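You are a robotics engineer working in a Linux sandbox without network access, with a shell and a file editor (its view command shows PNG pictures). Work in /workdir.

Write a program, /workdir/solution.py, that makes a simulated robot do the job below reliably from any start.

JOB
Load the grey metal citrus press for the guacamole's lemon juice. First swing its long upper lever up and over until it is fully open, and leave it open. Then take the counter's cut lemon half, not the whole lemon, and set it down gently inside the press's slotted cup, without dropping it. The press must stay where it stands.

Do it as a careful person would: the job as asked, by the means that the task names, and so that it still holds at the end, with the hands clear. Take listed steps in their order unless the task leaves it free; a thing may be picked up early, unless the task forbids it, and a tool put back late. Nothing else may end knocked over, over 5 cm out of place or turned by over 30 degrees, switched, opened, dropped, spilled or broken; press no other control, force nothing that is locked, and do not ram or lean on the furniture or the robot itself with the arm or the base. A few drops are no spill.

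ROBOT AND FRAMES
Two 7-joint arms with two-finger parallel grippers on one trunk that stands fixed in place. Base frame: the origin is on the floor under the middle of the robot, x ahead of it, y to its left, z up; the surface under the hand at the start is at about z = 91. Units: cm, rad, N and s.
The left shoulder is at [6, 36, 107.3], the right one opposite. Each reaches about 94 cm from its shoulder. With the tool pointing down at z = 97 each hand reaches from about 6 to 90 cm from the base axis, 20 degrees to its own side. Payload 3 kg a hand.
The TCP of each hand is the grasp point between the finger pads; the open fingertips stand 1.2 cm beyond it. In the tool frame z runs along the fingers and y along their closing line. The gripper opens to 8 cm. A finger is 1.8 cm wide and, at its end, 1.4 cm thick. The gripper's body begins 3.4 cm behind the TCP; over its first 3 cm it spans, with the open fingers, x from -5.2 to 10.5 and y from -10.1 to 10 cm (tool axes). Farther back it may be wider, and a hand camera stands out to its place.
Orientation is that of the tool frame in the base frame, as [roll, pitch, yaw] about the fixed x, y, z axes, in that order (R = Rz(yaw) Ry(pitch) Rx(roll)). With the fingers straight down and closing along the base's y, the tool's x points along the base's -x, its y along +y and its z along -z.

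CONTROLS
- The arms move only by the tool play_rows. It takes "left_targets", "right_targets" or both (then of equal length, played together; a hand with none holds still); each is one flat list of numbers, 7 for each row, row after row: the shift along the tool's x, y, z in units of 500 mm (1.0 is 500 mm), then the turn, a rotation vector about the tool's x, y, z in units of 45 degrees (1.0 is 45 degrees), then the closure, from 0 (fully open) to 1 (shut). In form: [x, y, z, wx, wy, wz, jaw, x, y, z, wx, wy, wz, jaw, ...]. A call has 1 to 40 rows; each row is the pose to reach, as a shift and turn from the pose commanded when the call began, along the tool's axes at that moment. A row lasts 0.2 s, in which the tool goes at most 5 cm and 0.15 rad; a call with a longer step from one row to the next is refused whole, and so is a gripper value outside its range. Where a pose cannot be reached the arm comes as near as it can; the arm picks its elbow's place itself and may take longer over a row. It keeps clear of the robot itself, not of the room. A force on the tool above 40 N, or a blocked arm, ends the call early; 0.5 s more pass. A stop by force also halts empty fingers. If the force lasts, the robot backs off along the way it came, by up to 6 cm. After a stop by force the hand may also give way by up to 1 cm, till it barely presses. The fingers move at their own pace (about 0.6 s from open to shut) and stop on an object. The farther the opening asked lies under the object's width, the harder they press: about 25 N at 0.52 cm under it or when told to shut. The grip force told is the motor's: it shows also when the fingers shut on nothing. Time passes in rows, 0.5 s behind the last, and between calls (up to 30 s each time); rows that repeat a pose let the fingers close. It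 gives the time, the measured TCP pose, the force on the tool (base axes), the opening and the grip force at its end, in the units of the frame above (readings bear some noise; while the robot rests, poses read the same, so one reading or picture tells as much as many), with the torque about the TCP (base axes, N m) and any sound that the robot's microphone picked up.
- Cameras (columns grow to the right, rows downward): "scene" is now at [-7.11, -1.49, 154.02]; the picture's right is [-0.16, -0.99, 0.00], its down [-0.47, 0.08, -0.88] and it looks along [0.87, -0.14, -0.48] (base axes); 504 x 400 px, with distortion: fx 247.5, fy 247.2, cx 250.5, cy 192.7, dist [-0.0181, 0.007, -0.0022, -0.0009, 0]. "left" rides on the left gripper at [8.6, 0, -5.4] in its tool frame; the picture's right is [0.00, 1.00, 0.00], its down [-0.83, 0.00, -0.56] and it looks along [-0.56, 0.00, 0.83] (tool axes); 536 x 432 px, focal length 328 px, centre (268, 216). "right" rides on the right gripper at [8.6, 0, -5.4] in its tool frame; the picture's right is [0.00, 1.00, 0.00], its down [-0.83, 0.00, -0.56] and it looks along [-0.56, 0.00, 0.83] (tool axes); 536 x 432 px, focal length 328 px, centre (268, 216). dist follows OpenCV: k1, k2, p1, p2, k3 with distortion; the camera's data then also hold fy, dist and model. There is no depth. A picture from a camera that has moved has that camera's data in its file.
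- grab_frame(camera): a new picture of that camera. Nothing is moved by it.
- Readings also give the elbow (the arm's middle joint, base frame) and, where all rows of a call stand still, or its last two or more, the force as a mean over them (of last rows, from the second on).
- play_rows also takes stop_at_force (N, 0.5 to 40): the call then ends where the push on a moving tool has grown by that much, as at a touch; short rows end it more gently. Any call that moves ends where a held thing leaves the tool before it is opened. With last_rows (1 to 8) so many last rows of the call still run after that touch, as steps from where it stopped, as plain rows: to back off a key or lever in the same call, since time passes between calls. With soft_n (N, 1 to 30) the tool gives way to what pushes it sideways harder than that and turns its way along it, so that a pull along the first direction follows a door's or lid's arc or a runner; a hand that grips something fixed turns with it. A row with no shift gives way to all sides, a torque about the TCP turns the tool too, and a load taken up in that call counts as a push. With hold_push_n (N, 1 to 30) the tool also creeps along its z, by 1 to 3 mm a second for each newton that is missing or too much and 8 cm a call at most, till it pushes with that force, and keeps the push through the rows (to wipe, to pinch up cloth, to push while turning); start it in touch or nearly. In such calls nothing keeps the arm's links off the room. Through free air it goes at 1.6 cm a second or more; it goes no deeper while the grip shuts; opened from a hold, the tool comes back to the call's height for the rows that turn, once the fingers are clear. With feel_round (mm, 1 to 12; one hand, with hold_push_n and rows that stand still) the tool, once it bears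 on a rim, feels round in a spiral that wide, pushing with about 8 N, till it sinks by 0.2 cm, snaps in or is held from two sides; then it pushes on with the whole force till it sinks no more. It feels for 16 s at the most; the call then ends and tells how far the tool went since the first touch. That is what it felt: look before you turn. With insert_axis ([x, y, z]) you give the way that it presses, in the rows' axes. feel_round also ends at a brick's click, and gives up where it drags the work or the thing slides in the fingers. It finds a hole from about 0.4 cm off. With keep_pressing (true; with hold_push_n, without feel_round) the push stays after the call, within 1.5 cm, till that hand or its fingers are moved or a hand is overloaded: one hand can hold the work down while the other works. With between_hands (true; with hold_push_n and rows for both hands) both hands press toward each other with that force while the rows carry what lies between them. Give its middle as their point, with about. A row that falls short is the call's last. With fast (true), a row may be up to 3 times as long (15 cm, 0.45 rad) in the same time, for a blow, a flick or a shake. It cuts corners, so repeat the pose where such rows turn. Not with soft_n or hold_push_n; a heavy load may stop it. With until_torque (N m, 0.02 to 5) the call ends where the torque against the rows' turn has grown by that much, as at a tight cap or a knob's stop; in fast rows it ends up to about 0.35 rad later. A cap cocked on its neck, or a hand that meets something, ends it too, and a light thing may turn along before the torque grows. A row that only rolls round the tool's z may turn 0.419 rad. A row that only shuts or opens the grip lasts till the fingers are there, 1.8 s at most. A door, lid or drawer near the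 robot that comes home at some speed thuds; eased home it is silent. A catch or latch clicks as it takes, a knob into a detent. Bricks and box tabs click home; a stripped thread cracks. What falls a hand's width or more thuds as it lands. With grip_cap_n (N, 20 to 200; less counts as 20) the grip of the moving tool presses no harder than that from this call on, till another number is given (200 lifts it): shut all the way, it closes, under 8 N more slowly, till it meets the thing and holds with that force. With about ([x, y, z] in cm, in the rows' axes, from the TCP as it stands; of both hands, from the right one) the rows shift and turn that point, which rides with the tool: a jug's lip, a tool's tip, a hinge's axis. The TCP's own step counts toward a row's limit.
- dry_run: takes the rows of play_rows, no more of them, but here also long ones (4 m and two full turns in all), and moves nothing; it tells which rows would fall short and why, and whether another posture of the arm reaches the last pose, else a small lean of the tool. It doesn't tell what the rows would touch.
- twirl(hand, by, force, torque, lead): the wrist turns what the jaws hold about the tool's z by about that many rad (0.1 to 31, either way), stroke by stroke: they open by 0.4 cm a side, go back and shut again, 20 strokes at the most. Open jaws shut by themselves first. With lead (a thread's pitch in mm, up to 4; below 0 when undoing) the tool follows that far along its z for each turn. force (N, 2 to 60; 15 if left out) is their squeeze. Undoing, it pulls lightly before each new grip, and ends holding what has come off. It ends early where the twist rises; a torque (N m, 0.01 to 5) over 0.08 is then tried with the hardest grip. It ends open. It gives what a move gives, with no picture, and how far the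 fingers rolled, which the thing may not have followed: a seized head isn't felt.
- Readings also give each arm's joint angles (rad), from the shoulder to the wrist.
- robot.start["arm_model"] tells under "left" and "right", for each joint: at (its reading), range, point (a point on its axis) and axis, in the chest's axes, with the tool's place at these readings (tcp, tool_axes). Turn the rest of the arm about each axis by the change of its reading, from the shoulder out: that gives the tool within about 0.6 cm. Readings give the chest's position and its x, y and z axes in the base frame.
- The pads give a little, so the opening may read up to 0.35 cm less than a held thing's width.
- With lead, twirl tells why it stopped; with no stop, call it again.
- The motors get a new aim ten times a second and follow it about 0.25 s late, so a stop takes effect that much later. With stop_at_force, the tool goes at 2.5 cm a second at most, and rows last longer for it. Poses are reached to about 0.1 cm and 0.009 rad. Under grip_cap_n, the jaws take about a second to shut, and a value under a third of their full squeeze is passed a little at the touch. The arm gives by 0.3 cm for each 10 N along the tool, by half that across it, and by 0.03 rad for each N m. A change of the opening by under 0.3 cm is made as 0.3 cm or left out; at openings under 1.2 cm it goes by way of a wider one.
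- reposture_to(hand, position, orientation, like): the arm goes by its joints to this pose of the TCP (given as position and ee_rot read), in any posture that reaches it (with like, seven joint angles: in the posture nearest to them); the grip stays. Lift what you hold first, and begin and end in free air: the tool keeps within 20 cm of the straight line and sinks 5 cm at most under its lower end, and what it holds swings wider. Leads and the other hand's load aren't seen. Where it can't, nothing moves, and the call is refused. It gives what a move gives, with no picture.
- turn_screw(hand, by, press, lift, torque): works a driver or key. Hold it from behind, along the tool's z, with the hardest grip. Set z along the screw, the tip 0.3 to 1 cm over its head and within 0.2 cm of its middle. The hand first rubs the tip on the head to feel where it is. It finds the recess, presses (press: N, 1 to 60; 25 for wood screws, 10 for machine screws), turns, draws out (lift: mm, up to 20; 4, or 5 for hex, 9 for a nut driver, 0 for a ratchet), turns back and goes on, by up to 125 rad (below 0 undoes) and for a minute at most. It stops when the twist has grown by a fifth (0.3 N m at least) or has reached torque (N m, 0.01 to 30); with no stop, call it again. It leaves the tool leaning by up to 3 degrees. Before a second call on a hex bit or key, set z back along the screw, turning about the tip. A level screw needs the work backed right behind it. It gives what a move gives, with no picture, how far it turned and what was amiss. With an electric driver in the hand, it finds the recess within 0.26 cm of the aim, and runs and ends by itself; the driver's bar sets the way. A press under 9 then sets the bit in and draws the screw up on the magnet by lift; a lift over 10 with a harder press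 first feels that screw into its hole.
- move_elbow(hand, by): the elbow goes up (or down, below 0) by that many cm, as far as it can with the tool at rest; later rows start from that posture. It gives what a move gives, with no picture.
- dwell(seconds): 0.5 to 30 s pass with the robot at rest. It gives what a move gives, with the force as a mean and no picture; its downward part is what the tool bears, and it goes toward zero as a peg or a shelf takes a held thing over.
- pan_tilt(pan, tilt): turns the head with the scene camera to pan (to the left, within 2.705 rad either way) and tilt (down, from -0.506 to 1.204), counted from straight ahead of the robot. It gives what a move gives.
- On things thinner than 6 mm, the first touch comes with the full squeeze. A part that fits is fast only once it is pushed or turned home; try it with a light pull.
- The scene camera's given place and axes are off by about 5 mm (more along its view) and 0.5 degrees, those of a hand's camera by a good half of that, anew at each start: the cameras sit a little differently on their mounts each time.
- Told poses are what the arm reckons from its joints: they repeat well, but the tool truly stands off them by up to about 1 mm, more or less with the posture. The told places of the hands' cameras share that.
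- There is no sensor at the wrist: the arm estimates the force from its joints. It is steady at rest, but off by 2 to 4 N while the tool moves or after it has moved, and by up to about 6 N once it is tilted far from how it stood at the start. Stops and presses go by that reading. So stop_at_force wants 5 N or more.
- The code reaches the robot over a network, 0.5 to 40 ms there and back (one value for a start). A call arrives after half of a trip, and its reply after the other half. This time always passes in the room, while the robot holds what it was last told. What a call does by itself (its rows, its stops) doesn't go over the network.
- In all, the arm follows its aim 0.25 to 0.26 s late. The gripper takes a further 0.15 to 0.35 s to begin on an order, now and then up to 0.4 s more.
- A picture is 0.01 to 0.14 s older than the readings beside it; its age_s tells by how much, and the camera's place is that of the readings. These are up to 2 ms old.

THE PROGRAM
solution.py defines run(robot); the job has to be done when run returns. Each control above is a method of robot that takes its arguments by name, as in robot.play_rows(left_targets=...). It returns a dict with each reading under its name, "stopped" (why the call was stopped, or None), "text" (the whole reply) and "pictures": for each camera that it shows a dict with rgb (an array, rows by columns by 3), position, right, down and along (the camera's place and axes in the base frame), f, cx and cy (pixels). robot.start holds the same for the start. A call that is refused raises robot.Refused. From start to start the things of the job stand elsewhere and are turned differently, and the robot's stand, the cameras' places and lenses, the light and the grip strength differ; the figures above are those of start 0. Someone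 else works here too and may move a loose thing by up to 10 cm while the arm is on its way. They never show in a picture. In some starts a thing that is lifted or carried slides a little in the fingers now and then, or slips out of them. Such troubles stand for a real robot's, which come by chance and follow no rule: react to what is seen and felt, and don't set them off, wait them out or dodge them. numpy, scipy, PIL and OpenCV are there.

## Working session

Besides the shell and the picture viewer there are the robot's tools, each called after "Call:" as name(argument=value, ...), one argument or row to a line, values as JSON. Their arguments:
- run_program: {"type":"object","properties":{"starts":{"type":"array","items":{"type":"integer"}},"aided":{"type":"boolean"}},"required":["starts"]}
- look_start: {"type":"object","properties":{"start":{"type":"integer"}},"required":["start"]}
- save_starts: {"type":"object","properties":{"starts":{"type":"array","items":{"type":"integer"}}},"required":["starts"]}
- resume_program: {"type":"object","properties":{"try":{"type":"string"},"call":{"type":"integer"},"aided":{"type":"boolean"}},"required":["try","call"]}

Start 0 reads:
t: 0.0
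left_position: [53.38, 18.37, 135.15]
left_ee_rot: [-3.142, 0.0, 3.141]
left_wrist_force: [0.0, 0.0, 0.0]
left_ft_torque: [0.0, 0.0, 0.0]
left_opening: 8.0
left_grip_force: 0.0
left_joint angles: [0.255, -0.068, 0.096, 1.419, 0.007, 1.791, 0.351]
left_elbow: [11.6, 33.7, 139.41]
right_position: [54.22, -20.95, 132.81]
right_ee_rot: [3.141, 0.0, -3.141]
right_wrist_force: [0.0, 0.0, 0.0]
right_ft_torque: [0.0, 0.0, 0.0]
right_opening: 8.0
right_grip_force: 0.0
right_joint angles: [0.209, -0.103, 0.086, 1.522, 0.009, 1.723, 0.297]
right_elbow: [10.69, -34.29, 139.6]
chest position: [-0.01, -0.01, 107.3]
chest axes: [[1.0, -0.0002, 0.0], [0.0002, 1.0, 0.0], [0.0, 0.0, 1.0]]
head pan, tilt: [-0.159, 0.499]
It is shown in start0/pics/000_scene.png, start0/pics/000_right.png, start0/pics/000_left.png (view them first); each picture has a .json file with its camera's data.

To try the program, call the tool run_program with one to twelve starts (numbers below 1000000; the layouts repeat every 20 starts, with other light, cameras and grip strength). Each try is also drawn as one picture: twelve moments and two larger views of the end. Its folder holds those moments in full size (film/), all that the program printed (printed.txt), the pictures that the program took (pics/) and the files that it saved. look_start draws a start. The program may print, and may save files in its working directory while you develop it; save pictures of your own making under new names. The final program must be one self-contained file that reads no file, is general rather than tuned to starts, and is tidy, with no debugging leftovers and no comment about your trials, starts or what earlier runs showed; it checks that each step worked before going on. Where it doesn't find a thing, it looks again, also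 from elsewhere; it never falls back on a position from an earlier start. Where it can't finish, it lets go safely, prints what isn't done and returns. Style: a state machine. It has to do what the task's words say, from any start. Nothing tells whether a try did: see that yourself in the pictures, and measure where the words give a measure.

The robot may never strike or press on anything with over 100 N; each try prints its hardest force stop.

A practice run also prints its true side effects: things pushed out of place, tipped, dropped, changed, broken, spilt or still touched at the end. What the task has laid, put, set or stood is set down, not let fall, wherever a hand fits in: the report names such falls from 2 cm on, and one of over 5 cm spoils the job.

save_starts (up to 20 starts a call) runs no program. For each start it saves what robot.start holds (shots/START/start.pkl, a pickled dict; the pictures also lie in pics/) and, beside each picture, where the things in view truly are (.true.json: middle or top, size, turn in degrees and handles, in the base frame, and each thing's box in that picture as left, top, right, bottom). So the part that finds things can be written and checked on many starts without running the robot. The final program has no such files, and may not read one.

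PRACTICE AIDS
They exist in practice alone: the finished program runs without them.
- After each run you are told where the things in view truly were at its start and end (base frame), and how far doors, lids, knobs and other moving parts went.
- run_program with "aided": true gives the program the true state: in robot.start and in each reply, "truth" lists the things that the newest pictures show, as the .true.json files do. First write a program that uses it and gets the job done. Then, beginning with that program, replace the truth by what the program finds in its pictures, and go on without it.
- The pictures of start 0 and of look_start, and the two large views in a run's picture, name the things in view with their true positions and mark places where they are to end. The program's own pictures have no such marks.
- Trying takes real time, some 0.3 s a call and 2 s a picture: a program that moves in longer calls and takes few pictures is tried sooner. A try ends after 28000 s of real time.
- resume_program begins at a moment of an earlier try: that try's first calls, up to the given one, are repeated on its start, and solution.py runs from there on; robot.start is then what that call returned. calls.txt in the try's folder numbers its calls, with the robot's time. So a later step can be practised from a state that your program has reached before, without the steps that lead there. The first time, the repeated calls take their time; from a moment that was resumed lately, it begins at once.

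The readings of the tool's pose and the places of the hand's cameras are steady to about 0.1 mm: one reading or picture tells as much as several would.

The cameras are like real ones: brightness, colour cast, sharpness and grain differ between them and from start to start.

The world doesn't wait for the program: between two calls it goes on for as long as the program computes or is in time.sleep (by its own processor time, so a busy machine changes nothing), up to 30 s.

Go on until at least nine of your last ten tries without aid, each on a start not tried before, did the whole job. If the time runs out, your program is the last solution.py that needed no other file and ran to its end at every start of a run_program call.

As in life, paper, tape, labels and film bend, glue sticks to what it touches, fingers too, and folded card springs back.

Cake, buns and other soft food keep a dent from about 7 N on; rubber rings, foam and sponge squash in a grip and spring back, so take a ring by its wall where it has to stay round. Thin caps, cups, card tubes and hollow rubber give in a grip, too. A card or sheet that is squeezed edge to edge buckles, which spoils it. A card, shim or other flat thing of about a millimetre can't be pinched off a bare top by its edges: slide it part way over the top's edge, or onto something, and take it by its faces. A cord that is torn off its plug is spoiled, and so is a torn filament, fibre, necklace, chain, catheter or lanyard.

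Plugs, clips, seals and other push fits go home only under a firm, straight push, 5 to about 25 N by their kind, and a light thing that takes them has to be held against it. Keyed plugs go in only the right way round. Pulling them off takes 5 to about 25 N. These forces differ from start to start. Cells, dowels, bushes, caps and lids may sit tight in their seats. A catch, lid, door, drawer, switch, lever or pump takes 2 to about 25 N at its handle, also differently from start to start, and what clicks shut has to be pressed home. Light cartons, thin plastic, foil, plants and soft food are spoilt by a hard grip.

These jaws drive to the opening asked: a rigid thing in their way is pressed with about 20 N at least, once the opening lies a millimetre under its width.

```bash
cd /workdir && ls -laR . | head -50 && cat start0/pics/*.json && nproc && free -g && python3 -c "import numpy, scipy, cv2, PIL; print(numpy.__version__, scipy.__version__, cv2.__version__, PIL.__version__)"; python3 --version; pip list 2>/dev/null | head -50
```

```text
.:
total 16
drwxr-xr-x  4 agent agent 4096 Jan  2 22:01 .
drwxr-xr-x 22 root  root  4096 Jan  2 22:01 ..
drwxr-xr-x  2 agent agent 4096 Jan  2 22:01 pics
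drwxr-xr-x  3 agent agent 4096 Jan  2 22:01 start0

./pics:
total 8
drwxr-xr-x 2 agent agent 4096 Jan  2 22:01 .
drwxr-xr-x 4 agent agent 4096 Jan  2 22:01 ..

./start0:
total 12
drwxr-xr-x 3 agent agent 4096 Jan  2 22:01 .
drwxr-xr-x 4 agent agent 4096 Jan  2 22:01 ..
drwxr-xr-x 2 agent agent 4096 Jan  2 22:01 pics

./start0/pics:
total 1032
drwxr-xr-x 2 agent agent   4096 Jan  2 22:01 .
drwxr-xr-x 3 agent agent   4096 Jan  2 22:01 ..
-rw-r--r-- 1 agent agent    188 Jan  1  1970 000_left.json
-rw-r--r-- 1 agent agent 325179 Jan  1  1970 000_left.png
-rw-r--r-- 1 agent agent    194 Jan  1  1970 000_right.json
-rw-r--r-- 1 agent agent 392492 Jan  1  1970 000_right.png
-rw-r--r-- 1 agent agent    274 Jan  1  1970 000_scene.json
-rw-r--r-- 1 agent agent 313067 Jan  1  1970 000_scene.png
{"position": [44.73, 18.33, 140.76], "right": [-0.0005, 1.0, 0.0008], "down": [0.8258, -0.0, 0.564], "along": [0.564, 0.001, -0.8258], "f": 328.1, "cx": 268.0, "cy": 216.0, "age_s": 0.024}{"position": [45.51, -20.94, 138.22], "right": [-0.0004, 1.0, 0.0002], "down": [0.8261, 0.0003, 0.5636], "along": [0.5636, 0.0004, -0.8261], "f": 328.1, "cx": 268.0, "cy": 216.0, "age_s": 0.022}{"position": [-7.11, -1.49, 154.02], "right": [-0.1583, -0.9874, 0.0], "down": [-0.4724, 0.0757, -0.8781], "along": [0.867, -0.139, -0.4785], "f": 247.5, "cx": 250.5, "cy": 192.7, "fy": 247.2, "dist": [-0.0181, 0.007, -0.0022, -0.0009, 0], "model": "radial", "age_s": 0.023}2
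               total        used        free      shared  buff/cache   available
Mem:               3           0           3           0           0           3
Swap:              0           0           0
2.3.5 1.16.1 4.12.0 12.3.0
Python 3.13.15
```

View /workdir/start0/pics/000_scene.png

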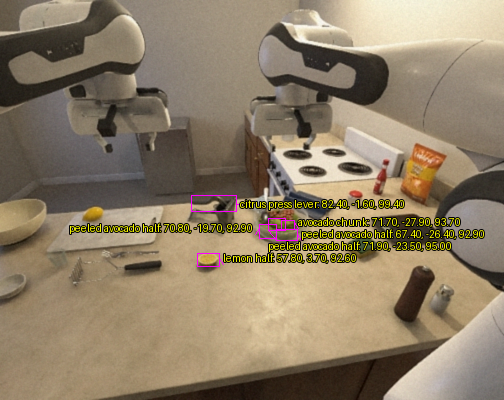

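View /workdir/start0/pics/000_right.png

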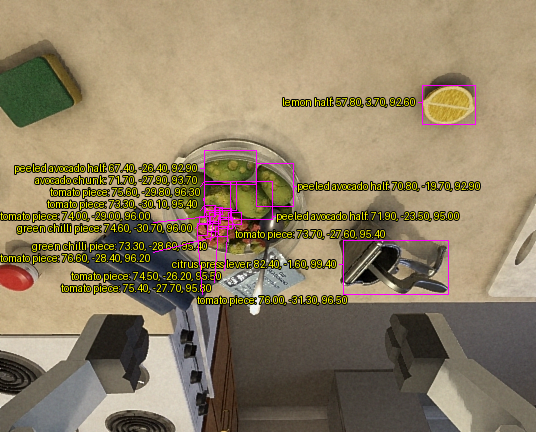

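View /workdir/start0/pics/000_left.png

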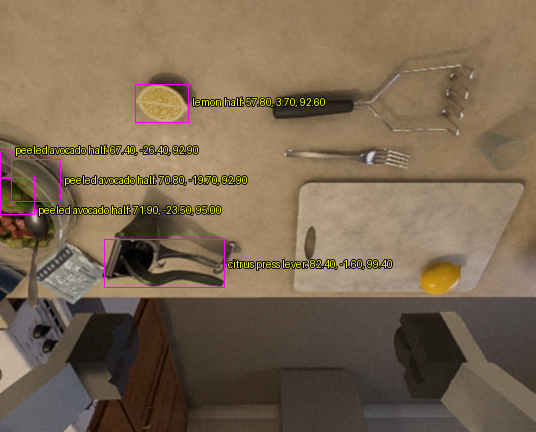

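Call:
save_starts(
  starts=[0,1,2,3,4,5,6,7,8,9,10,11,12,13,14,15,16,17,18,19],
)

```text
shots/0: start.pkl, pics/000_scene.true.json, pics/000_right.true.json, pics/000_left.true.json
shots/1: start.pkl, pics/000_scene.true.json, pics/000_right.true.json, pics/000_left.true.json
shots/2: start.pkl, pics/000_scene.true.json, pics/000_right.true.json, pics/000_left.true.json
shots/3: start.pkl, pics/000_scene.true.json, pics/000_right.true.json, pics/000_left.true.json
shots/4: start.pkl, pics/000_scene.true.json, pics/000_right.true.json, pics/000_left.true.json
shots/5: start.pkl, pics/000_scene.true.json, pics/000_right.true.json, pics/000_left.true.json
shots/6: start.pkl, pics/000_scene.true.json, pics/000_right.true.json, pics/000_left.true.json
shots/7: start.pkl, pics/000_scene.true.json, pics/000_right.true.json, pics/000_left.true.json
shots/8: start.pkl, pics/000_scene.true.json, pics/000_right.true.json, pics/000_left.true.json
shots/9: start.pkl, pics/000_scene.true.json, pics/000_right.true.json, pics/000_left.true.json
shots/10: start.pkl, pics/000_scene.true.json, pics/000_right.true.json, pics/000_left.true.json
shots/11: start.pkl, pics/000_scene.true.json, pics/000_right.true.json, pics/000_left.true.json
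shots/12: start.pkl, pics/000_scene.true.json, pics/000_right.true.json, pics/000_left.true.json
shots/13: start.pkl, pics/000_scene.true.json, pics/000_right.true.json, pics/000_left.true.json
shots/14: start.pkl, pics/000_scene.true.json, pics/000_right.true.json, pics/000_left.true.json
shots/15: start.pkl, pics/000_scene.true.json, pics/000_right.true.json, pics/000_left.true.json
shots/16: start.pkl, pics/000_scene.true.json, pics/000_right.true.json, pics/000_left.true.json
shots/17: start.pkl, pics/000_scene.true.json, pics/000_right.true.json, pics/000_left.true.json
shots/18: start.pkl, pics/000_scene.true.json, pics/000_right.true.json, pics/000_left.true.json
shots/19: start.pkl, pics/000_scene.true.json, pics/000_right.true.json, pics/000_left.true.json
```

```bash
cd /workdir && ls -R shots/0; cat shots/0/pics/000_scene.true.json; echo; python3 -c "
import pickle
s=pickle.load(open('shots/0/start.pkl','rb'))
for k,v in s.items():
    if k=='pictures':
        for c,p in v.items(): print(c,{a:(b.shape if a=='rgb' else b) for a,b in p.items()})
    else: print(k,':',v)
"
```

```text
shots/0:
pics
start.pkl

shots/0/pics:
000_left.json
000_left.png
000_left.true.json
000_right.json
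000_right.png
000_right.true.json
000_scene.json
000_scene.png
000_scene.true.json
{"time_s": 0.0, "things": [{"name": "citrus press lever", "centre": [82.4, -1.6, 99.4], "handles": [[86.8, 7.1, 98.4]], "moves": "turns", "axis": [-0.89, 0.45, 0.0], "pivot": [80.0, -6.2, 100.2], "now": 143.0, "shut_open": [143.0, 0.0], "box": [191, 195, 236, 211]}, {"name": "lemon half", "centre": [57.8, 3.7, 92.6], "corners": [[60.1, 2.5, 93.5], [58.1, 7.0, 93.0], [55.5, 4.8, 93.4], [57.2, 0.4, 92.9]], "top_z": 93.5, "box": [197, 253, 219, 266]}, {"name": "peeled avocado half", "centre": [71.9, -23.5, 95.0], "corners": [[75.2, -22.1, 94.8], [70.7, -21.3, 94.3], [68.9, -25.1, 94.6], [74.0, -25.3, 94.8]], "top_z": 96.5, "box": [268, 218, 285, 230]}, {"name": "peeled avocado half", "centre": [67.4, -26.4, 92.9], "corners": [[68.3, -30.3, 92.8], [69.0, -23.5, 92.5], [65.4, -23.6, 92.5], [66.7, -30.3, 92.5]], "top_z": 94.8, "box": [276, 229, 297, 240]}, {"name": "green chilli piece", "centre": [73.3, -28.6, 95.4], "corners": [[73.9, -29.0, 95.3], [73.0, -28.0, 95.5], [72.7, -28.3, 95.4], [73.1, -29.2, 95.5]], "top_z": 95.9}, {"name": "tomato piece", "centre": [74.0, -29.0, 96.0], "corners": [[74.8, -29.0, 96.0], [73.9, -28.4, 96.1], [73.4, -28.9, 96.0], [74.0, -29.9, 95.8]], "top_z": 96.5}, {"name": "tomato piece", "centre": [73.7, -27.6, 95.4], "corners": [[74.6, -27.7, 95.5], [73.5, -26.8, 95.5], [73.0, -27.8, 95.4], [74.1, -28.4, 95.3]], "top_z": 95.9}, {"name": "tomato piece", "centre": [74.5, -26.2, 95.5], "corners": [[75.6, -26.6, 95.5], [74.6, -25.3, 95.3], [73.9, -26.6, 95.5], [74.8, -27.2, 95.6]], "top_z": 96.1}, {"name": "tomato piece", "centre": [73.3, -30.1, 95.4], "corners": [[74.0, -30.0, 95.7], [73.0, -29.2, 95.1], [72.6, -29.5, 95.4], [72.8, -30.8, 95.3]], "top_z": 95.9}, {"name":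 "peeled avocado half", "centre": [70.8, -19.7, 92.9], "corners": [[73.4, -20.4, 92.4], [72.7, -16.8, 91.8], [67.4, -20.2, 92.7], [67.6, -22.2, 92.4]], "top_z": 94.5, "box": [259, 224, 276, 238]}, {"name": "green chilli piece", "centre": [74.6, -30.7, 96.0], "corners": [[75.1, -31.1, 96.1], [74.7, -30.1, 96.0], [74.2, -30.3, 96.2], [74.4, -31.3, 95.8]], "top_z": 96.4}, {"name": "tomato piece", "centre": [75.6, -29.8, 96.3], "corners": [[76.0, -29.1, 96.1], [75.7, -28.8, 96.3], [75.1, -30.4, 96.2], [76.0, -30.4, 96.6]], "top_z": 96.8}, {"name": "tomato piece", "centre": [75.4, -27.7, 95.8], "corners": [[76.1, -27.4, 96.0], [75.0, -27.0, 95.8], [74.6, -28.1, 95.9], [76.0, -28.4, 96.0]], "top_z": 96.3}, {"name": "avocado chunk", "centre": [71.7, -27.9, 93.7], "corners": [[73.7, -28.1, 94.7], [72.4, -25.3, 93.6], [69.4, -28.0, 93.5], [71.9, -30.7, 94.4]], "top_z": 95.3, "box": [281, 220, 294, 229]}, {"name": "tomato piece", "centre": [76.6, -28.4, 96.2], "corners": [[77.4, -28.6, 96.3], [76.7, -27.6, 95.9], [76.0, -28.4, 96.2], [76.8, -29.1, 96.3]], "top_z": 96.6}, {"name": "tomato piece", "centre": [76.0, -31.3, 96.5], "corners": [[76.9, -31.2, 96.6], [76.0, -30.6, 96.7], [75.2, -31.3, 96.2], [76.1, -32.0, 96.3]], "top_z": 97.1}]}
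stopped : None
text : t: 0.0
left_position: [53.38, 18.37, 135.15]
left_ee_rot: [-3.142, 0.0, 3.141]
left_wrist_force: [0.0, 0.0, 0.0]
left_ft_torque: [0.0, 0.0, 0.0]
left_opening: 8.0
left_grip_force: 0.0
left_joint angles: [0.255, -0.068, 0.096, 1.419, 0.007, 1.791, 0.351]
left_elbow: [11.6, 33.7, 139.41]
right_position: [54.22, -20.95, 132.81]
right_ee_rot: [3.141, 0.0, -3.141]
right_wrist_force: [0.0, 0.0, 0.0]
right_ft_torque: [0.0, 0.0, 0.0]
right_opening: 8.0
right_grip_force: 0.0
right_joint angles: [0.209, -0.103, 0.086, 1.522, 0.009, 1.723, 0.297]
right_elbow: [10.69, -34.29, 139.6]
chest position: [-0.01, -0.01, 107.3]
chest axes: [[1.0, -0.0002, 0.0], [0.0002, 1.0, 0.0], [0.0, 0.0, 1.0]]
head pan, tilt: [-0.159, 0.499]
t : 0.0
left_position : [53.38, 18.37, 135.15]
left_ee_rot : [-3.142, 0.0, 3.141]
left_wrist_force : [0.0, 0.0, 0.0]
left_ft_torque : [0.0, 0.0, 0.0]
left_opening : 8.0
left_grip_force : 0.0
left_joint angles : [0.255, -0.068, 0.096, 1.419, 0.007, 1.791, 0.351]
left_elbow : [11.6, 33.7, 139.41]
right_position : [54.22, -20.95, 132.81]
right_ee_rot : [3.141, 0.0, -3.141]
right_wrist_force : [0.0, 0.0, 0.0]
right_ft_torque : [0.0, 0.0, 0.0]
right_opening : 8.0
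right_grip_force : 0.0
right_joint angles : [0.209, -0.103, 0.086, 1.522, 0.009, 1.723, 0.297]
right_elbow : [10.69, -34.29, 139.6]
chest position : [-0.01, -0.01, 107.3]
chest axes : [[1.0, -0.0002, 0.0], [0.0002, 1.0, 0.0], [0.0, 0.0, 1.0]]
head pan, tilt : [-0.159, 0.499]
scene {'position': array([ -7.11,  -1.49, 154.02]), 'right': array([-0.1583, -0.9874,  0.    ]), 'down': array([-0.4724,  0.0757, -0.8781]), 'along': array([ 0.867 , -0.139 , -0.4785]), 'f': 247.5, 'cx': 250.5, 'cy': 192.7, 'fy': 247.2, 'dist': array([-0.0181,  0.007 , -0.0022, -0.0009,  0.    ]), 'model': 'radial', 'age_s': 0.023, 'rgb': (400, 504, 3)}
right {'position': array([ 45.51, -20.94, 138.22]), 'right': array([-4.e-04,  1.e+00,  2.e-04]), 'down': array([8.261e-01, 3.000e-04, 5.636e-01]), 'along': array([ 5.636e-01,  4.000e-04, -8.261e-01]), 'f': 328.1, 'cx': 268.0, 'cy': 216.0, 'age_s': 0.022, 'rgb': (432, 536, 3)}
left {'position': array([ 44.73,  18.33, 140.76]), 'right': array([-5.e-04,  1.e+00,  8.e-04]), 'down': array([ 0.8258, -0.    ,  0.564 ]), 'along': array([ 0.564 ,  0.001 , -0.8258]), 'f': 328.1, 'cx': 268.0, 'cy': 216.0, 'age_s': 0.024, 'rgb': (432, 536, 3)}
arm_model : {'left': {'at': [0.25447, -0.06894, 0.09547, 1.41843, 0.00611, 1.79141, 0.35064], 'range': [[-2.86234, 2.86234], [-1.72788, 1.72788], [-2.86234, 2.86234], [0.10472, 3.03687], [-2.86234, 2.86234], [-0.57596, 3.12414], [-3.64774, 2.07694]], 'point': [[6.0, 36.0, 0.0], [6.0, 36.0, 0.0], [3.89, 36.55, 31.52], [11.63, 33.72, 32.09], [45.09, 21.41, 48.55], [45.09, 21.41, 48.55], [53.36, 18.39, 37.86]], 'axis': [[0.0, 0.0, -1.0], [0.2517, 0.9678, 0.0], [0.0667, -0.0173, -0.9976], [0.3425, 0.9395, 0.0066], [-0.9162, 0.3356, -0.2191], [0.3438, 0.939, 0.0005], [-0.0004, -0.0004, 1.0]], 'slides': [False, False, False, False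, False, False, False], 'tcp': [53.36, 18.39, 27.86], 'tool_axes': [[-1.0, 0.0004, -0.0004], [0.0004, 1.0, 0.0004], [0.0004, 0.0004, -1.0]]}, 'right': {'at': [0.20996, -0.10228, 0.08535, 1.52123, 0.0089, 1.72212, 0.29636], 'range': [[-2.86234, 2.86234], [-1.72788, 1.72788], [-2.86234, 2.86234], [0.10472, 3.03687], [-2.86234, 2.86234], [-0.57596, 3.12414], [-3.64774, 2.07694]], 'point': [[6.0, -36.0, 0.0], [6.0, -36.0, 0.0], [2.84, -36.67, 31.43], [10.7, -34.28, 32.27], [45.79, -23.49, 46.22], [45.79, -23.49, 46.22], [54.21, -20.93, 35.52]], 'axis': [[0.0, 0.0, 1.0], [-0.2085, 0.978, 0.0], [-0.0999, -0.0213, 0.9948], [-0.2906, 0.9568, -0.0087], [0.9455, 0.2885, 0.1509], [-0.2919, 0.9565, 0.0001], [0.0001, 0.0001, -1.0]], 'slides': [False, False, False, False, False, False, False], 'tcp': [54.21, -20.92, 25.52], 'tool_axes': [[-1.0, 0.0003, -0.0001], [0.0003, 1.0, 0.0001], [0.0001, 0.0001, -1.0]]}}
```

```bash
cd /workdir && cat > summ.py <<'E'
import json,pickle,numpy as np,sys
for s in range(20):
    st=pickle.load(open(f'shots/{s}/start.pkl','rb'))
    th={}
    for c in ['scene','left','right']:
        for t in json.load(open(f'shots/{s}/pics/000_{c}.true.json'))['things']:
            if 'press' in t['name'] or 'lemon' in t['name']:
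                th.setdefault(t['name'],t); th[t['name']].setdefault('cams',[]).append(c)
    print(s, st['left_position'], st['right_position'], st['head pan, tilt'])
    for n,t in th.items():
        print('    ',{k:v for k,v in t.items() if k not in('box','moves')})
E
python3 summ.py
python3 -c "
from PIL import Image
for k in range(2):
    M=Image.new('RGB',(504*4,400*3))
    for i in range(10):
        M.paste(Image.open(f'shots/{k*10+i}/pics/000_scene.png'),(i%4*504,i//4*400))
    M.save(f'pics/scenes{k}.png')
"
```

```text
0 [53.38, 18.37, 135.15] [54.22, -20.95, 132.81] [-0.159, 0.499]
     {'name': 'citrus press lever', 'centre': [82.4, -1.6, 99.4], 'handles': [[86.8, 7.1, 98.4]], 'axis': [-0.89, 0.45, 0.0], 'pivot': [80.0, -6.2, 100.2], 'now': 143.0, 'shut_open': [143.0, 0.0], 'cams': ['scene', 'left', 'right']}
     {'name': 'lemon half', 'centre': [57.8, 3.7, 92.6], 'corners': [[60.1, 2.5, 93.5], [58.1, 7.0, 93.0], [55.5, 4.8, 93.4], [57.2, 0.4, 92.9]], 'top_z': 93.5, 'cams': ['scene', 'left', 'right']}
1 [50.02, 17.05, 135.49] [54.99, -21.36, 130.22] [0.223, 0.705]
     {'name': 'citrus press lever', 'centre': [82.4, -1.6, 99.4], 'handles': [[86.8, 7.1, 98.4]], 'axis': [-0.89, 0.45, 0.0], 'pivot': [80.0, -6.2, 100.2], 'now': 143.0, 'shut_open': [143.0, 0.0], 'cams': ['scene', 'left', 'right']}
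     {'name': 'lemon half', 'centre': [69.1, 4.9, 92.6], 'corners': [[71.2, 7.5, 92.9], [67.6, 7.0, 93.5], [67.3, 2.1, 93.0], [70.6, 2.8, 93.4]], 'top_z': 93.5, 'cams': ['scene', 'left', 'right']}
2 [57.02, 32.61, 132.9] [43.49, -21.61, 135.86] [0.026, 0.449]
     {'name': 'citrus press lever', 'centre': [82.4, -1.6, 99.4], 'handles': [[86.8, 7.1, 98.4]], 'axis': [-0.89, 0.45, 0.0], 'pivot': [80.0, -6.2, 100.2], 'now': 143.0, 'shut_open': [143.0, 0.0], 'cams': ['scene', 'left', 'right']}
     {'name': 'lemon half', 'centre': [69.5, 10.2, 92.6], 'corners': [[71.4, 12.9, 92.9], [67.9, 12.2, 93.5], [67.9, 7.3, 93.0], [71.1, 8.2, 93.4]], 'top_z': 93.5, 'cams': ['scene', 'left', 'right']}
3 [41.38, 25.27, 136.5] [46.83, -12.79, 138.01] [0.024, 0.56]
     {'name': 'citrus press lever', 'centre': [82.4, 3.4, 99.4], 'handles': [[86.8, 12.1, 98.4]], 'axis': [-0.89, 0.45, 0.0], 'pivot': [80.0, -1.2, 100.2], 'now': 143.0, 'shut_open': [143.0, 0.0], 'cams': ['scene', 'left', 'right']}
     {'name': 'lemon half', 'centre': [46.8, 25.6, 92.6], 'corners': [[50.0, 26.3, 92.9], [47.0, 28.1, 93.5], [43.7, 24.5, 93.0], [46.7, 23.0, 93.4]], 'top_z': 93.5, 'cams': ['scene', 'left', 'right']}
4 [49.44, 21.97, 128.93] [43.67, -21.19, 138.99] [0.227, 0.55]
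     {'name': 'citrus press lever', 'centre': [82.4, -1.5, 99.4], 'handles': [[86.8, 7.2, 98.4]], 'axis': [-0.89, 0.45, 0.0], 'pivot': [80.0, -6.2, 100.2], 'now': 143.0, 'shut_open': [143.0, 0.0], 'cams': ['scene', 'left', 'right']}
     {'name': 'lemon half', 'centre': [69.1, 11.8, 92.6], 'corners': [[70.9, 9.9, 93.5], [71.3, 14.0, 93.2], [67.3, 13.6, 93.4], [67.4, 8.9, 92.9]], 'top_z': 93.5, 'cams': ['scene', 'left', 'right']}
5 [61.29, 27.21, 129.7] [45.44, -16.98, 138.41] [0.216, 0.609]
     {'name': 'citrus press lever', 'centre': [82.4, -6.5, 99.4], 'handles': [[86.8, 2.2, 98.4]], 'axis': [-0.89, 0.45, 0.0], 'pivot': [80.0, -11.2, 100.2], 'now': 143.0, 'shut_open': [143.0, 0.0], 'cams': ['scene', 'left', 'right']}
     {'name': 'lemon half', 'centre': [55.0, 6.5, 92.6], 'corners': [[57.5, 6.2, 93.5], [54.1, 9.7, 93.0], [52.4, 6.8, 93.4], [55.5, 3.2, 92.9]], 'top_z': 93.5, 'cams': ['scene', 'left', 'right']}
     {'name': 'citrus press cup', 'top': [81.3, -8.7, 93.6], 'size': [4.4, 6.4], 'yaw': -117.0, 'cams': ['scene', 'left', 'right']}
6 [48.2, 23.54, 136.7] [44.91, -18.35, 135.12] [0.18, 0.565]
     {'name': 'citrus press lever', 'centre': [82.4, -1.5, 99.4], 'handles': [[86.8, 7.2, 98.4]], 'axis': [-0.89, 0.45, 0.0], 'pivot': [80.0, -6.2, 100.2], 'now': 143.0, 'shut_open': [143.0, 0.0], 'cams': ['scene', 'left', 'right']}
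     {'name': 'lemon half', 'centre': [52.6, 1.5, 92.6], 'corners': [[55.0, -0.5, 93.2], [54.3, 3.5, 93.4], [49.6, 2.9, 92.9], [50.9, -0.4, 93.5]], 'top_z': 93.5, 'cams': ['scene', 'left', 'right']}
7 [57.07, 23.93, 129.9] [46.72, -12.98, 133.48] [0.106, 0.667]
     {'name': 'citrus press lever', 'centre': [82.4, -1.5, 99.4], 'handles': [[86.8, 7.2, 98.4]], 'axis': [-0.89, 0.45, 0.0], 'pivot': [80.0, -6.2, 100.2], 'now': 143.0, 'shut_open': [143.0, 0.0], 'cams': ['scene', 'left', 'right']}
     {'name': 'lemon half', 'centre': [58.4, 13.6, 92.6], 'corners': [[60.9, 12.9, 93.4], [58.5, 16.9, 92.9], [56.0, 14.4, 93.5], [57.5, 10.6, 93.2]], 'top_z': 93.5, 'cams': ['scene', 'left', 'right']}
8 [55.37, 23.29, 133.41] [50.93, -18.27, 137.15] [0.305, 0.555]
     {'name': 'citrus press lever', 'centre': [82.4, 3.4, 99.4], 'handles': [[86.8, 12.1, 98.4]], 'axis': [-0.89, 0.45, 0.0], 'pivot': [80.0, -1.2, 100.2], 'now': 143.0, 'shut_open': [143.0, 0.0], 'cams': ['scene', 'left', 'right']}
     {'name': 'lemon half', 'centre': [56.6, 18.3, 92.6], 'corners': [[59.4, 17.0, 93.2], [57.7, 20.7, 93.4], [53.3, 18.8, 92.9], [55.5, 16.0, 93.5]], 'top_z': 93.5, 'cams': ['scene', 'left', 'right']}
9 [45.23, 17.51, 139.3] [50.79, -21.9, 134.03] [-0.244, 0.714]
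     {'name': 'citrus press lever', 'centre': [82.4, -6.5, 99.4], 'handles': [[86.8, 2.2, 98.4]], 'axis': [-0.89, 0.45, 0.0], 'pivot': [80.0, -11.2, 100.2], 'now': 143.0, 'shut_open': [143.0, 0.0], 'cams': ['scene', 'left', 'right']}
     {'name': 'lemon half', 'centre': [63.2, -7.8, 92.6], 'corners': [[65.8, -8.0, 93.4], [62.6, -4.5, 92.9], [60.7, -7.6, 93.5], [63.0, -10.9, 93.2]], 'top_z': 93.5, 'cams': ['scene', 'left', 'right']}
10 [52.22, 15.63, 132.69] [50.05, -20.13, 131.07] [-0.201, 0.532]
     {'name': 'citrus press lever', 'centre': [82.4, -1.6, 99.4], 'handles': [[86.8, 7.1, 98.4]], 'axis': [-0.89, 0.45, 0.0], 'pivot': [80.0, -6.2, 100.2], 'now': 143.0, 'shut_open': [143.0, 0.0], 'cams': ['scene', 'left', 'right']}
     {'name': 'lemon half', 'centre': [63.6, -4.8, 92.6], 'corners': [[65.4, -6.6, 93.4], [65.2, -1.9, 92.9], [61.8, -3.0, 93.5], [62.3, -7.8, 93.0]], 'top_z': 93.5, 'cams': ['scene', 'left', 'right']}
11 [47.0, 12.0, 137.8] [54.0, -27.98, 132.8] [-0.03, 0.691]
     {'name': 'citrus press lever', 'centre': [82.4, -6.6, 99.4], 'handles': [[86.8, 2.1, 98.4]], 'axis': [-0.89, 0.45, 0.0], 'pivot': [80.0, -11.2, 100.2], 'now': 143.0, 'shut_open': [143.0, 0.0], 'cams': ['scene', 'left', 'right']}
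     {'name': 'lemon half', 'centre': [62.2, -7.9, 92.6], 'corners': [[65.5, -8.4, 92.9], [63.3, -5.6, 93.5], [58.9, -7.7, 93.0], [61.2, -10.3, 93.4]], 'top_z': 93.5, 'cams': ['scene', 'left', 'right']}
12 [45.59, 26.54, 128.95] [45.55, -16.64, 131.39] [0.096, 0.452]
     {'name': 'citrus press lever', 'centre': [82.4, -1.5, 99.4], 'handles': [[86.8, 7.2, 98.4]], 'axis': [-0.89, 0.45, 0.0], 'pivot': [80.0, -6.2, 100.2], 'now': 143.0, 'shut_open': [143.0, 0.0], 'cams': ['scene', 'left', 'right']}
     {'name': 'lemon half', 'centre': [76.9, 18.6, 92.6], 'corners': [[79.5, 18.4, 93.4], [76.3, 21.9, 92.9], [74.4, 18.9, 93.5], [77.8, 15.5, 93.0]], 'top_z': 93.5, 'cams': ['scene', 'left', 'right']}
     {'name': 'citrus press cup', 'top': [81.3, -3.7, 93.6], 'size': [4.4, 6.4], 'yaw': -117.0, 'cams': ['scene', 'left', 'right']}
13 [50.46, 25.38, 137.19] [45.89, -15.74, 136.2] [-0.133, 0.597]
     {'name': 'citrus press lever', 'centre': [82.4, -1.5, 99.4], 'handles': [[86.8, 7.2, 98.4]], 'axis': [-0.89, 0.45, 0.0], 'pivot': [80.0, -6.2, 100.2], 'now': 143.0, 'shut_open': [143.0, 0.0], 'cams': ['scene', 'left', 'right']}
     {'name': 'lemon half', 'centre': [68.3, 4.3, 92.6], 'corners': [[71.5, 5.3, 92.9], [68.2, 6.9, 93.5], [65.2, 4.2, 93.2], [68.4, 1.7, 93.4]], 'top_z': 93.5, 'cams': ['scene', 'left', 'right']}
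14 [53.99, 24.66, 133.93] [48.93, -16.29, 138.0] [0.038, 0.576]
     {'name': 'citrus press lever', 'centre': [82.4, -1.6, 99.4], 'handles': [[86.8, 7.1, 98.4]], 'axis': [-0.89, 0.45, 0.0], 'pivot': [80.0, -6.2, 100.2], 'now': 143.0, 'shut_open': [143.0, 0.0], 'cams': ['scene', 'left', 'right']}
     {'name': 'lemon half', 'centre': [54.7, 8.2, 92.6], 'corners': [[57.6, 9.8, 92.9], [54.2, 10.7, 93.5], [51.7, 7.5, 93.2], [55.3, 5.7, 93.4]], 'top_z': 93.5, 'cams': ['scene', 'left', 'right']}
15 [45.61, 16.54, 137.66] [45.66, -16.46, 138.51] [-0.106, 0.646]
     {'name': 'citrus press lever', 'centre': [82.4, -1.5, 99.4], 'handles': [[86.8, 7.2, 98.4]], 'axis': [-0.89, 0.45, 0.0], 'pivot': [80.0, -6.2, 100.2], 'now': 143.0, 'shut_open': [143.0, 0.0], 'cams': ['scene', 'left', 'right']}
     {'name': 'lemon half', 'centre': [69.9, -7.7, 92.6], 'corners': [[72.4, -7.2, 93.4], [68.4, -4.7, 92.9], [67.4, -8.1, 93.5], [70.5, -10.7, 93.2]], 'top_z': 93.5, 'cams': ['scene', 'left', 'right']}
16 [55.25, 23.2, 133.66] [44.54, -19.29, 131.53] [-0.049, 0.759]
     {'name': 'citrus press lever', 'centre': [82.4, -1.5, 99.4], 'handles': [[86.8, 7.2, 98.4]], 'axis': [-0.89, 0.45, 0.0], 'pivot': [80.0, -6.2, 100.2], 'now': 143.0, 'shut_open': [143.0, 0.0], 'cams': ['scene', 'left', 'right']}
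     {'name': 'lemon half', 'centre': [57.5, -2.5, 92.6], 'corners': [[60.0, -0.7, 93.2], [56.0, -0.4, 93.4], [55.4, -5.1, 92.9], [58.9, -4.6, 93.5]], 'top_z': 93.5, 'cams': ['scene', 'left', 'right']}
17 [46.56, 13.7, 134.2] [49.01, -19.71, 136.12] [0.166, 0.766]
     {'name': 'citrus press lever', 'centre': [82.4, -6.6, 99.4], 'handles': [[86.8, 2.1, 98.4]], 'axis': [-0.89, 0.45, 0.0], 'pivot': [80.0, -11.2, 100.2], 'now': 143.0, 'shut_open': [143.0, 0.0], 'cams': ['scene', 'left', 'right']}
     {'name': 'lemon half', 'centre': [67.7, 3.9, 92.6], 'corners': [[69.9, 6.4, 92.9], [66.3, 6.0, 93.5], [65.8, 1.2, 93.0], [69.1, 1.7, 93.4]], 'top_z': 93.5, 'cams': ['scene', 'left', 'right']}
     {'name': 'citrus press cup', 'top': [81.3, -8.7, 93.6], 'size': [4.4, 6.4], 'yaw': -117.0, 'cams': ['scene', 'left', 'right']}
18 [51.21, 24.86, 133.91] [55.5, -31.05, 132.48] [0.223, 0.586]
     {'name': 'citrus press lever', 'centre': [82.4, -1.6, 99.4], 'handles': [[86.8, 7.1, 98.4]], 'axis': [-0.89, 0.45, 0.0], 'pivot': [80.0, -6.2, 100.2], 'now': 143.0, 'shut_open': [143.0, 0.0], 'cams': ['scene', 'left', 'right']}
     {'name': 'lemon half', 'centre': [67.2, -5.3, 92.6], 'corners': [[69.3, -6.8, 93.5], [68.0, -2.1, 93.0], [65.1, -3.8, 93.4], [66.1, -8.4, 92.9]], 'top_z': 93.5, 'cams': ['scene', 'left', 'right']}
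     {'name': 'citrus press cup', 'top': [81.3, -3.7, 93.6], 'size': [4.4, 6.4], 'yaw': -117.0, 'cams': ['scene', 'left', 'right']}
19 [46.13, 27.91, 139.23] [58.4, -25.56, 129.44] [0.288, 0.688]
     {'name': 'citrus press lever', 'centre': [82.4, 3.4, 99.4], 'handles': [[86.8, 12.1, 98.4]], 'axis': [-0.89, 0.45, 0.0], 'pivot': [80.0, -1.2, 100.2], 'now': 143.0, 'shut_open': [143.0, 0.0], 'cams': ['scene', 'left', 'right']}
     {'name': 'lemon half', 'centre': [65.7, 0.4, 92.6], 'corners': [[68.6, -1.1, 93.0], [67.6, 2.1, 93.4], [62.9, 2.2, 92.9], [63.8, -1.3, 93.5]], 'top_z': 93.5, 'cams': ['scene', 'left', 'right']}
     {'name': 'citrus press cup', 'top': [81.3, 1.3, 93.6], 'size': [4.4, 6.4], 'yaw': -117.0, 'cams': ['scene', 'left', 'right']}
```

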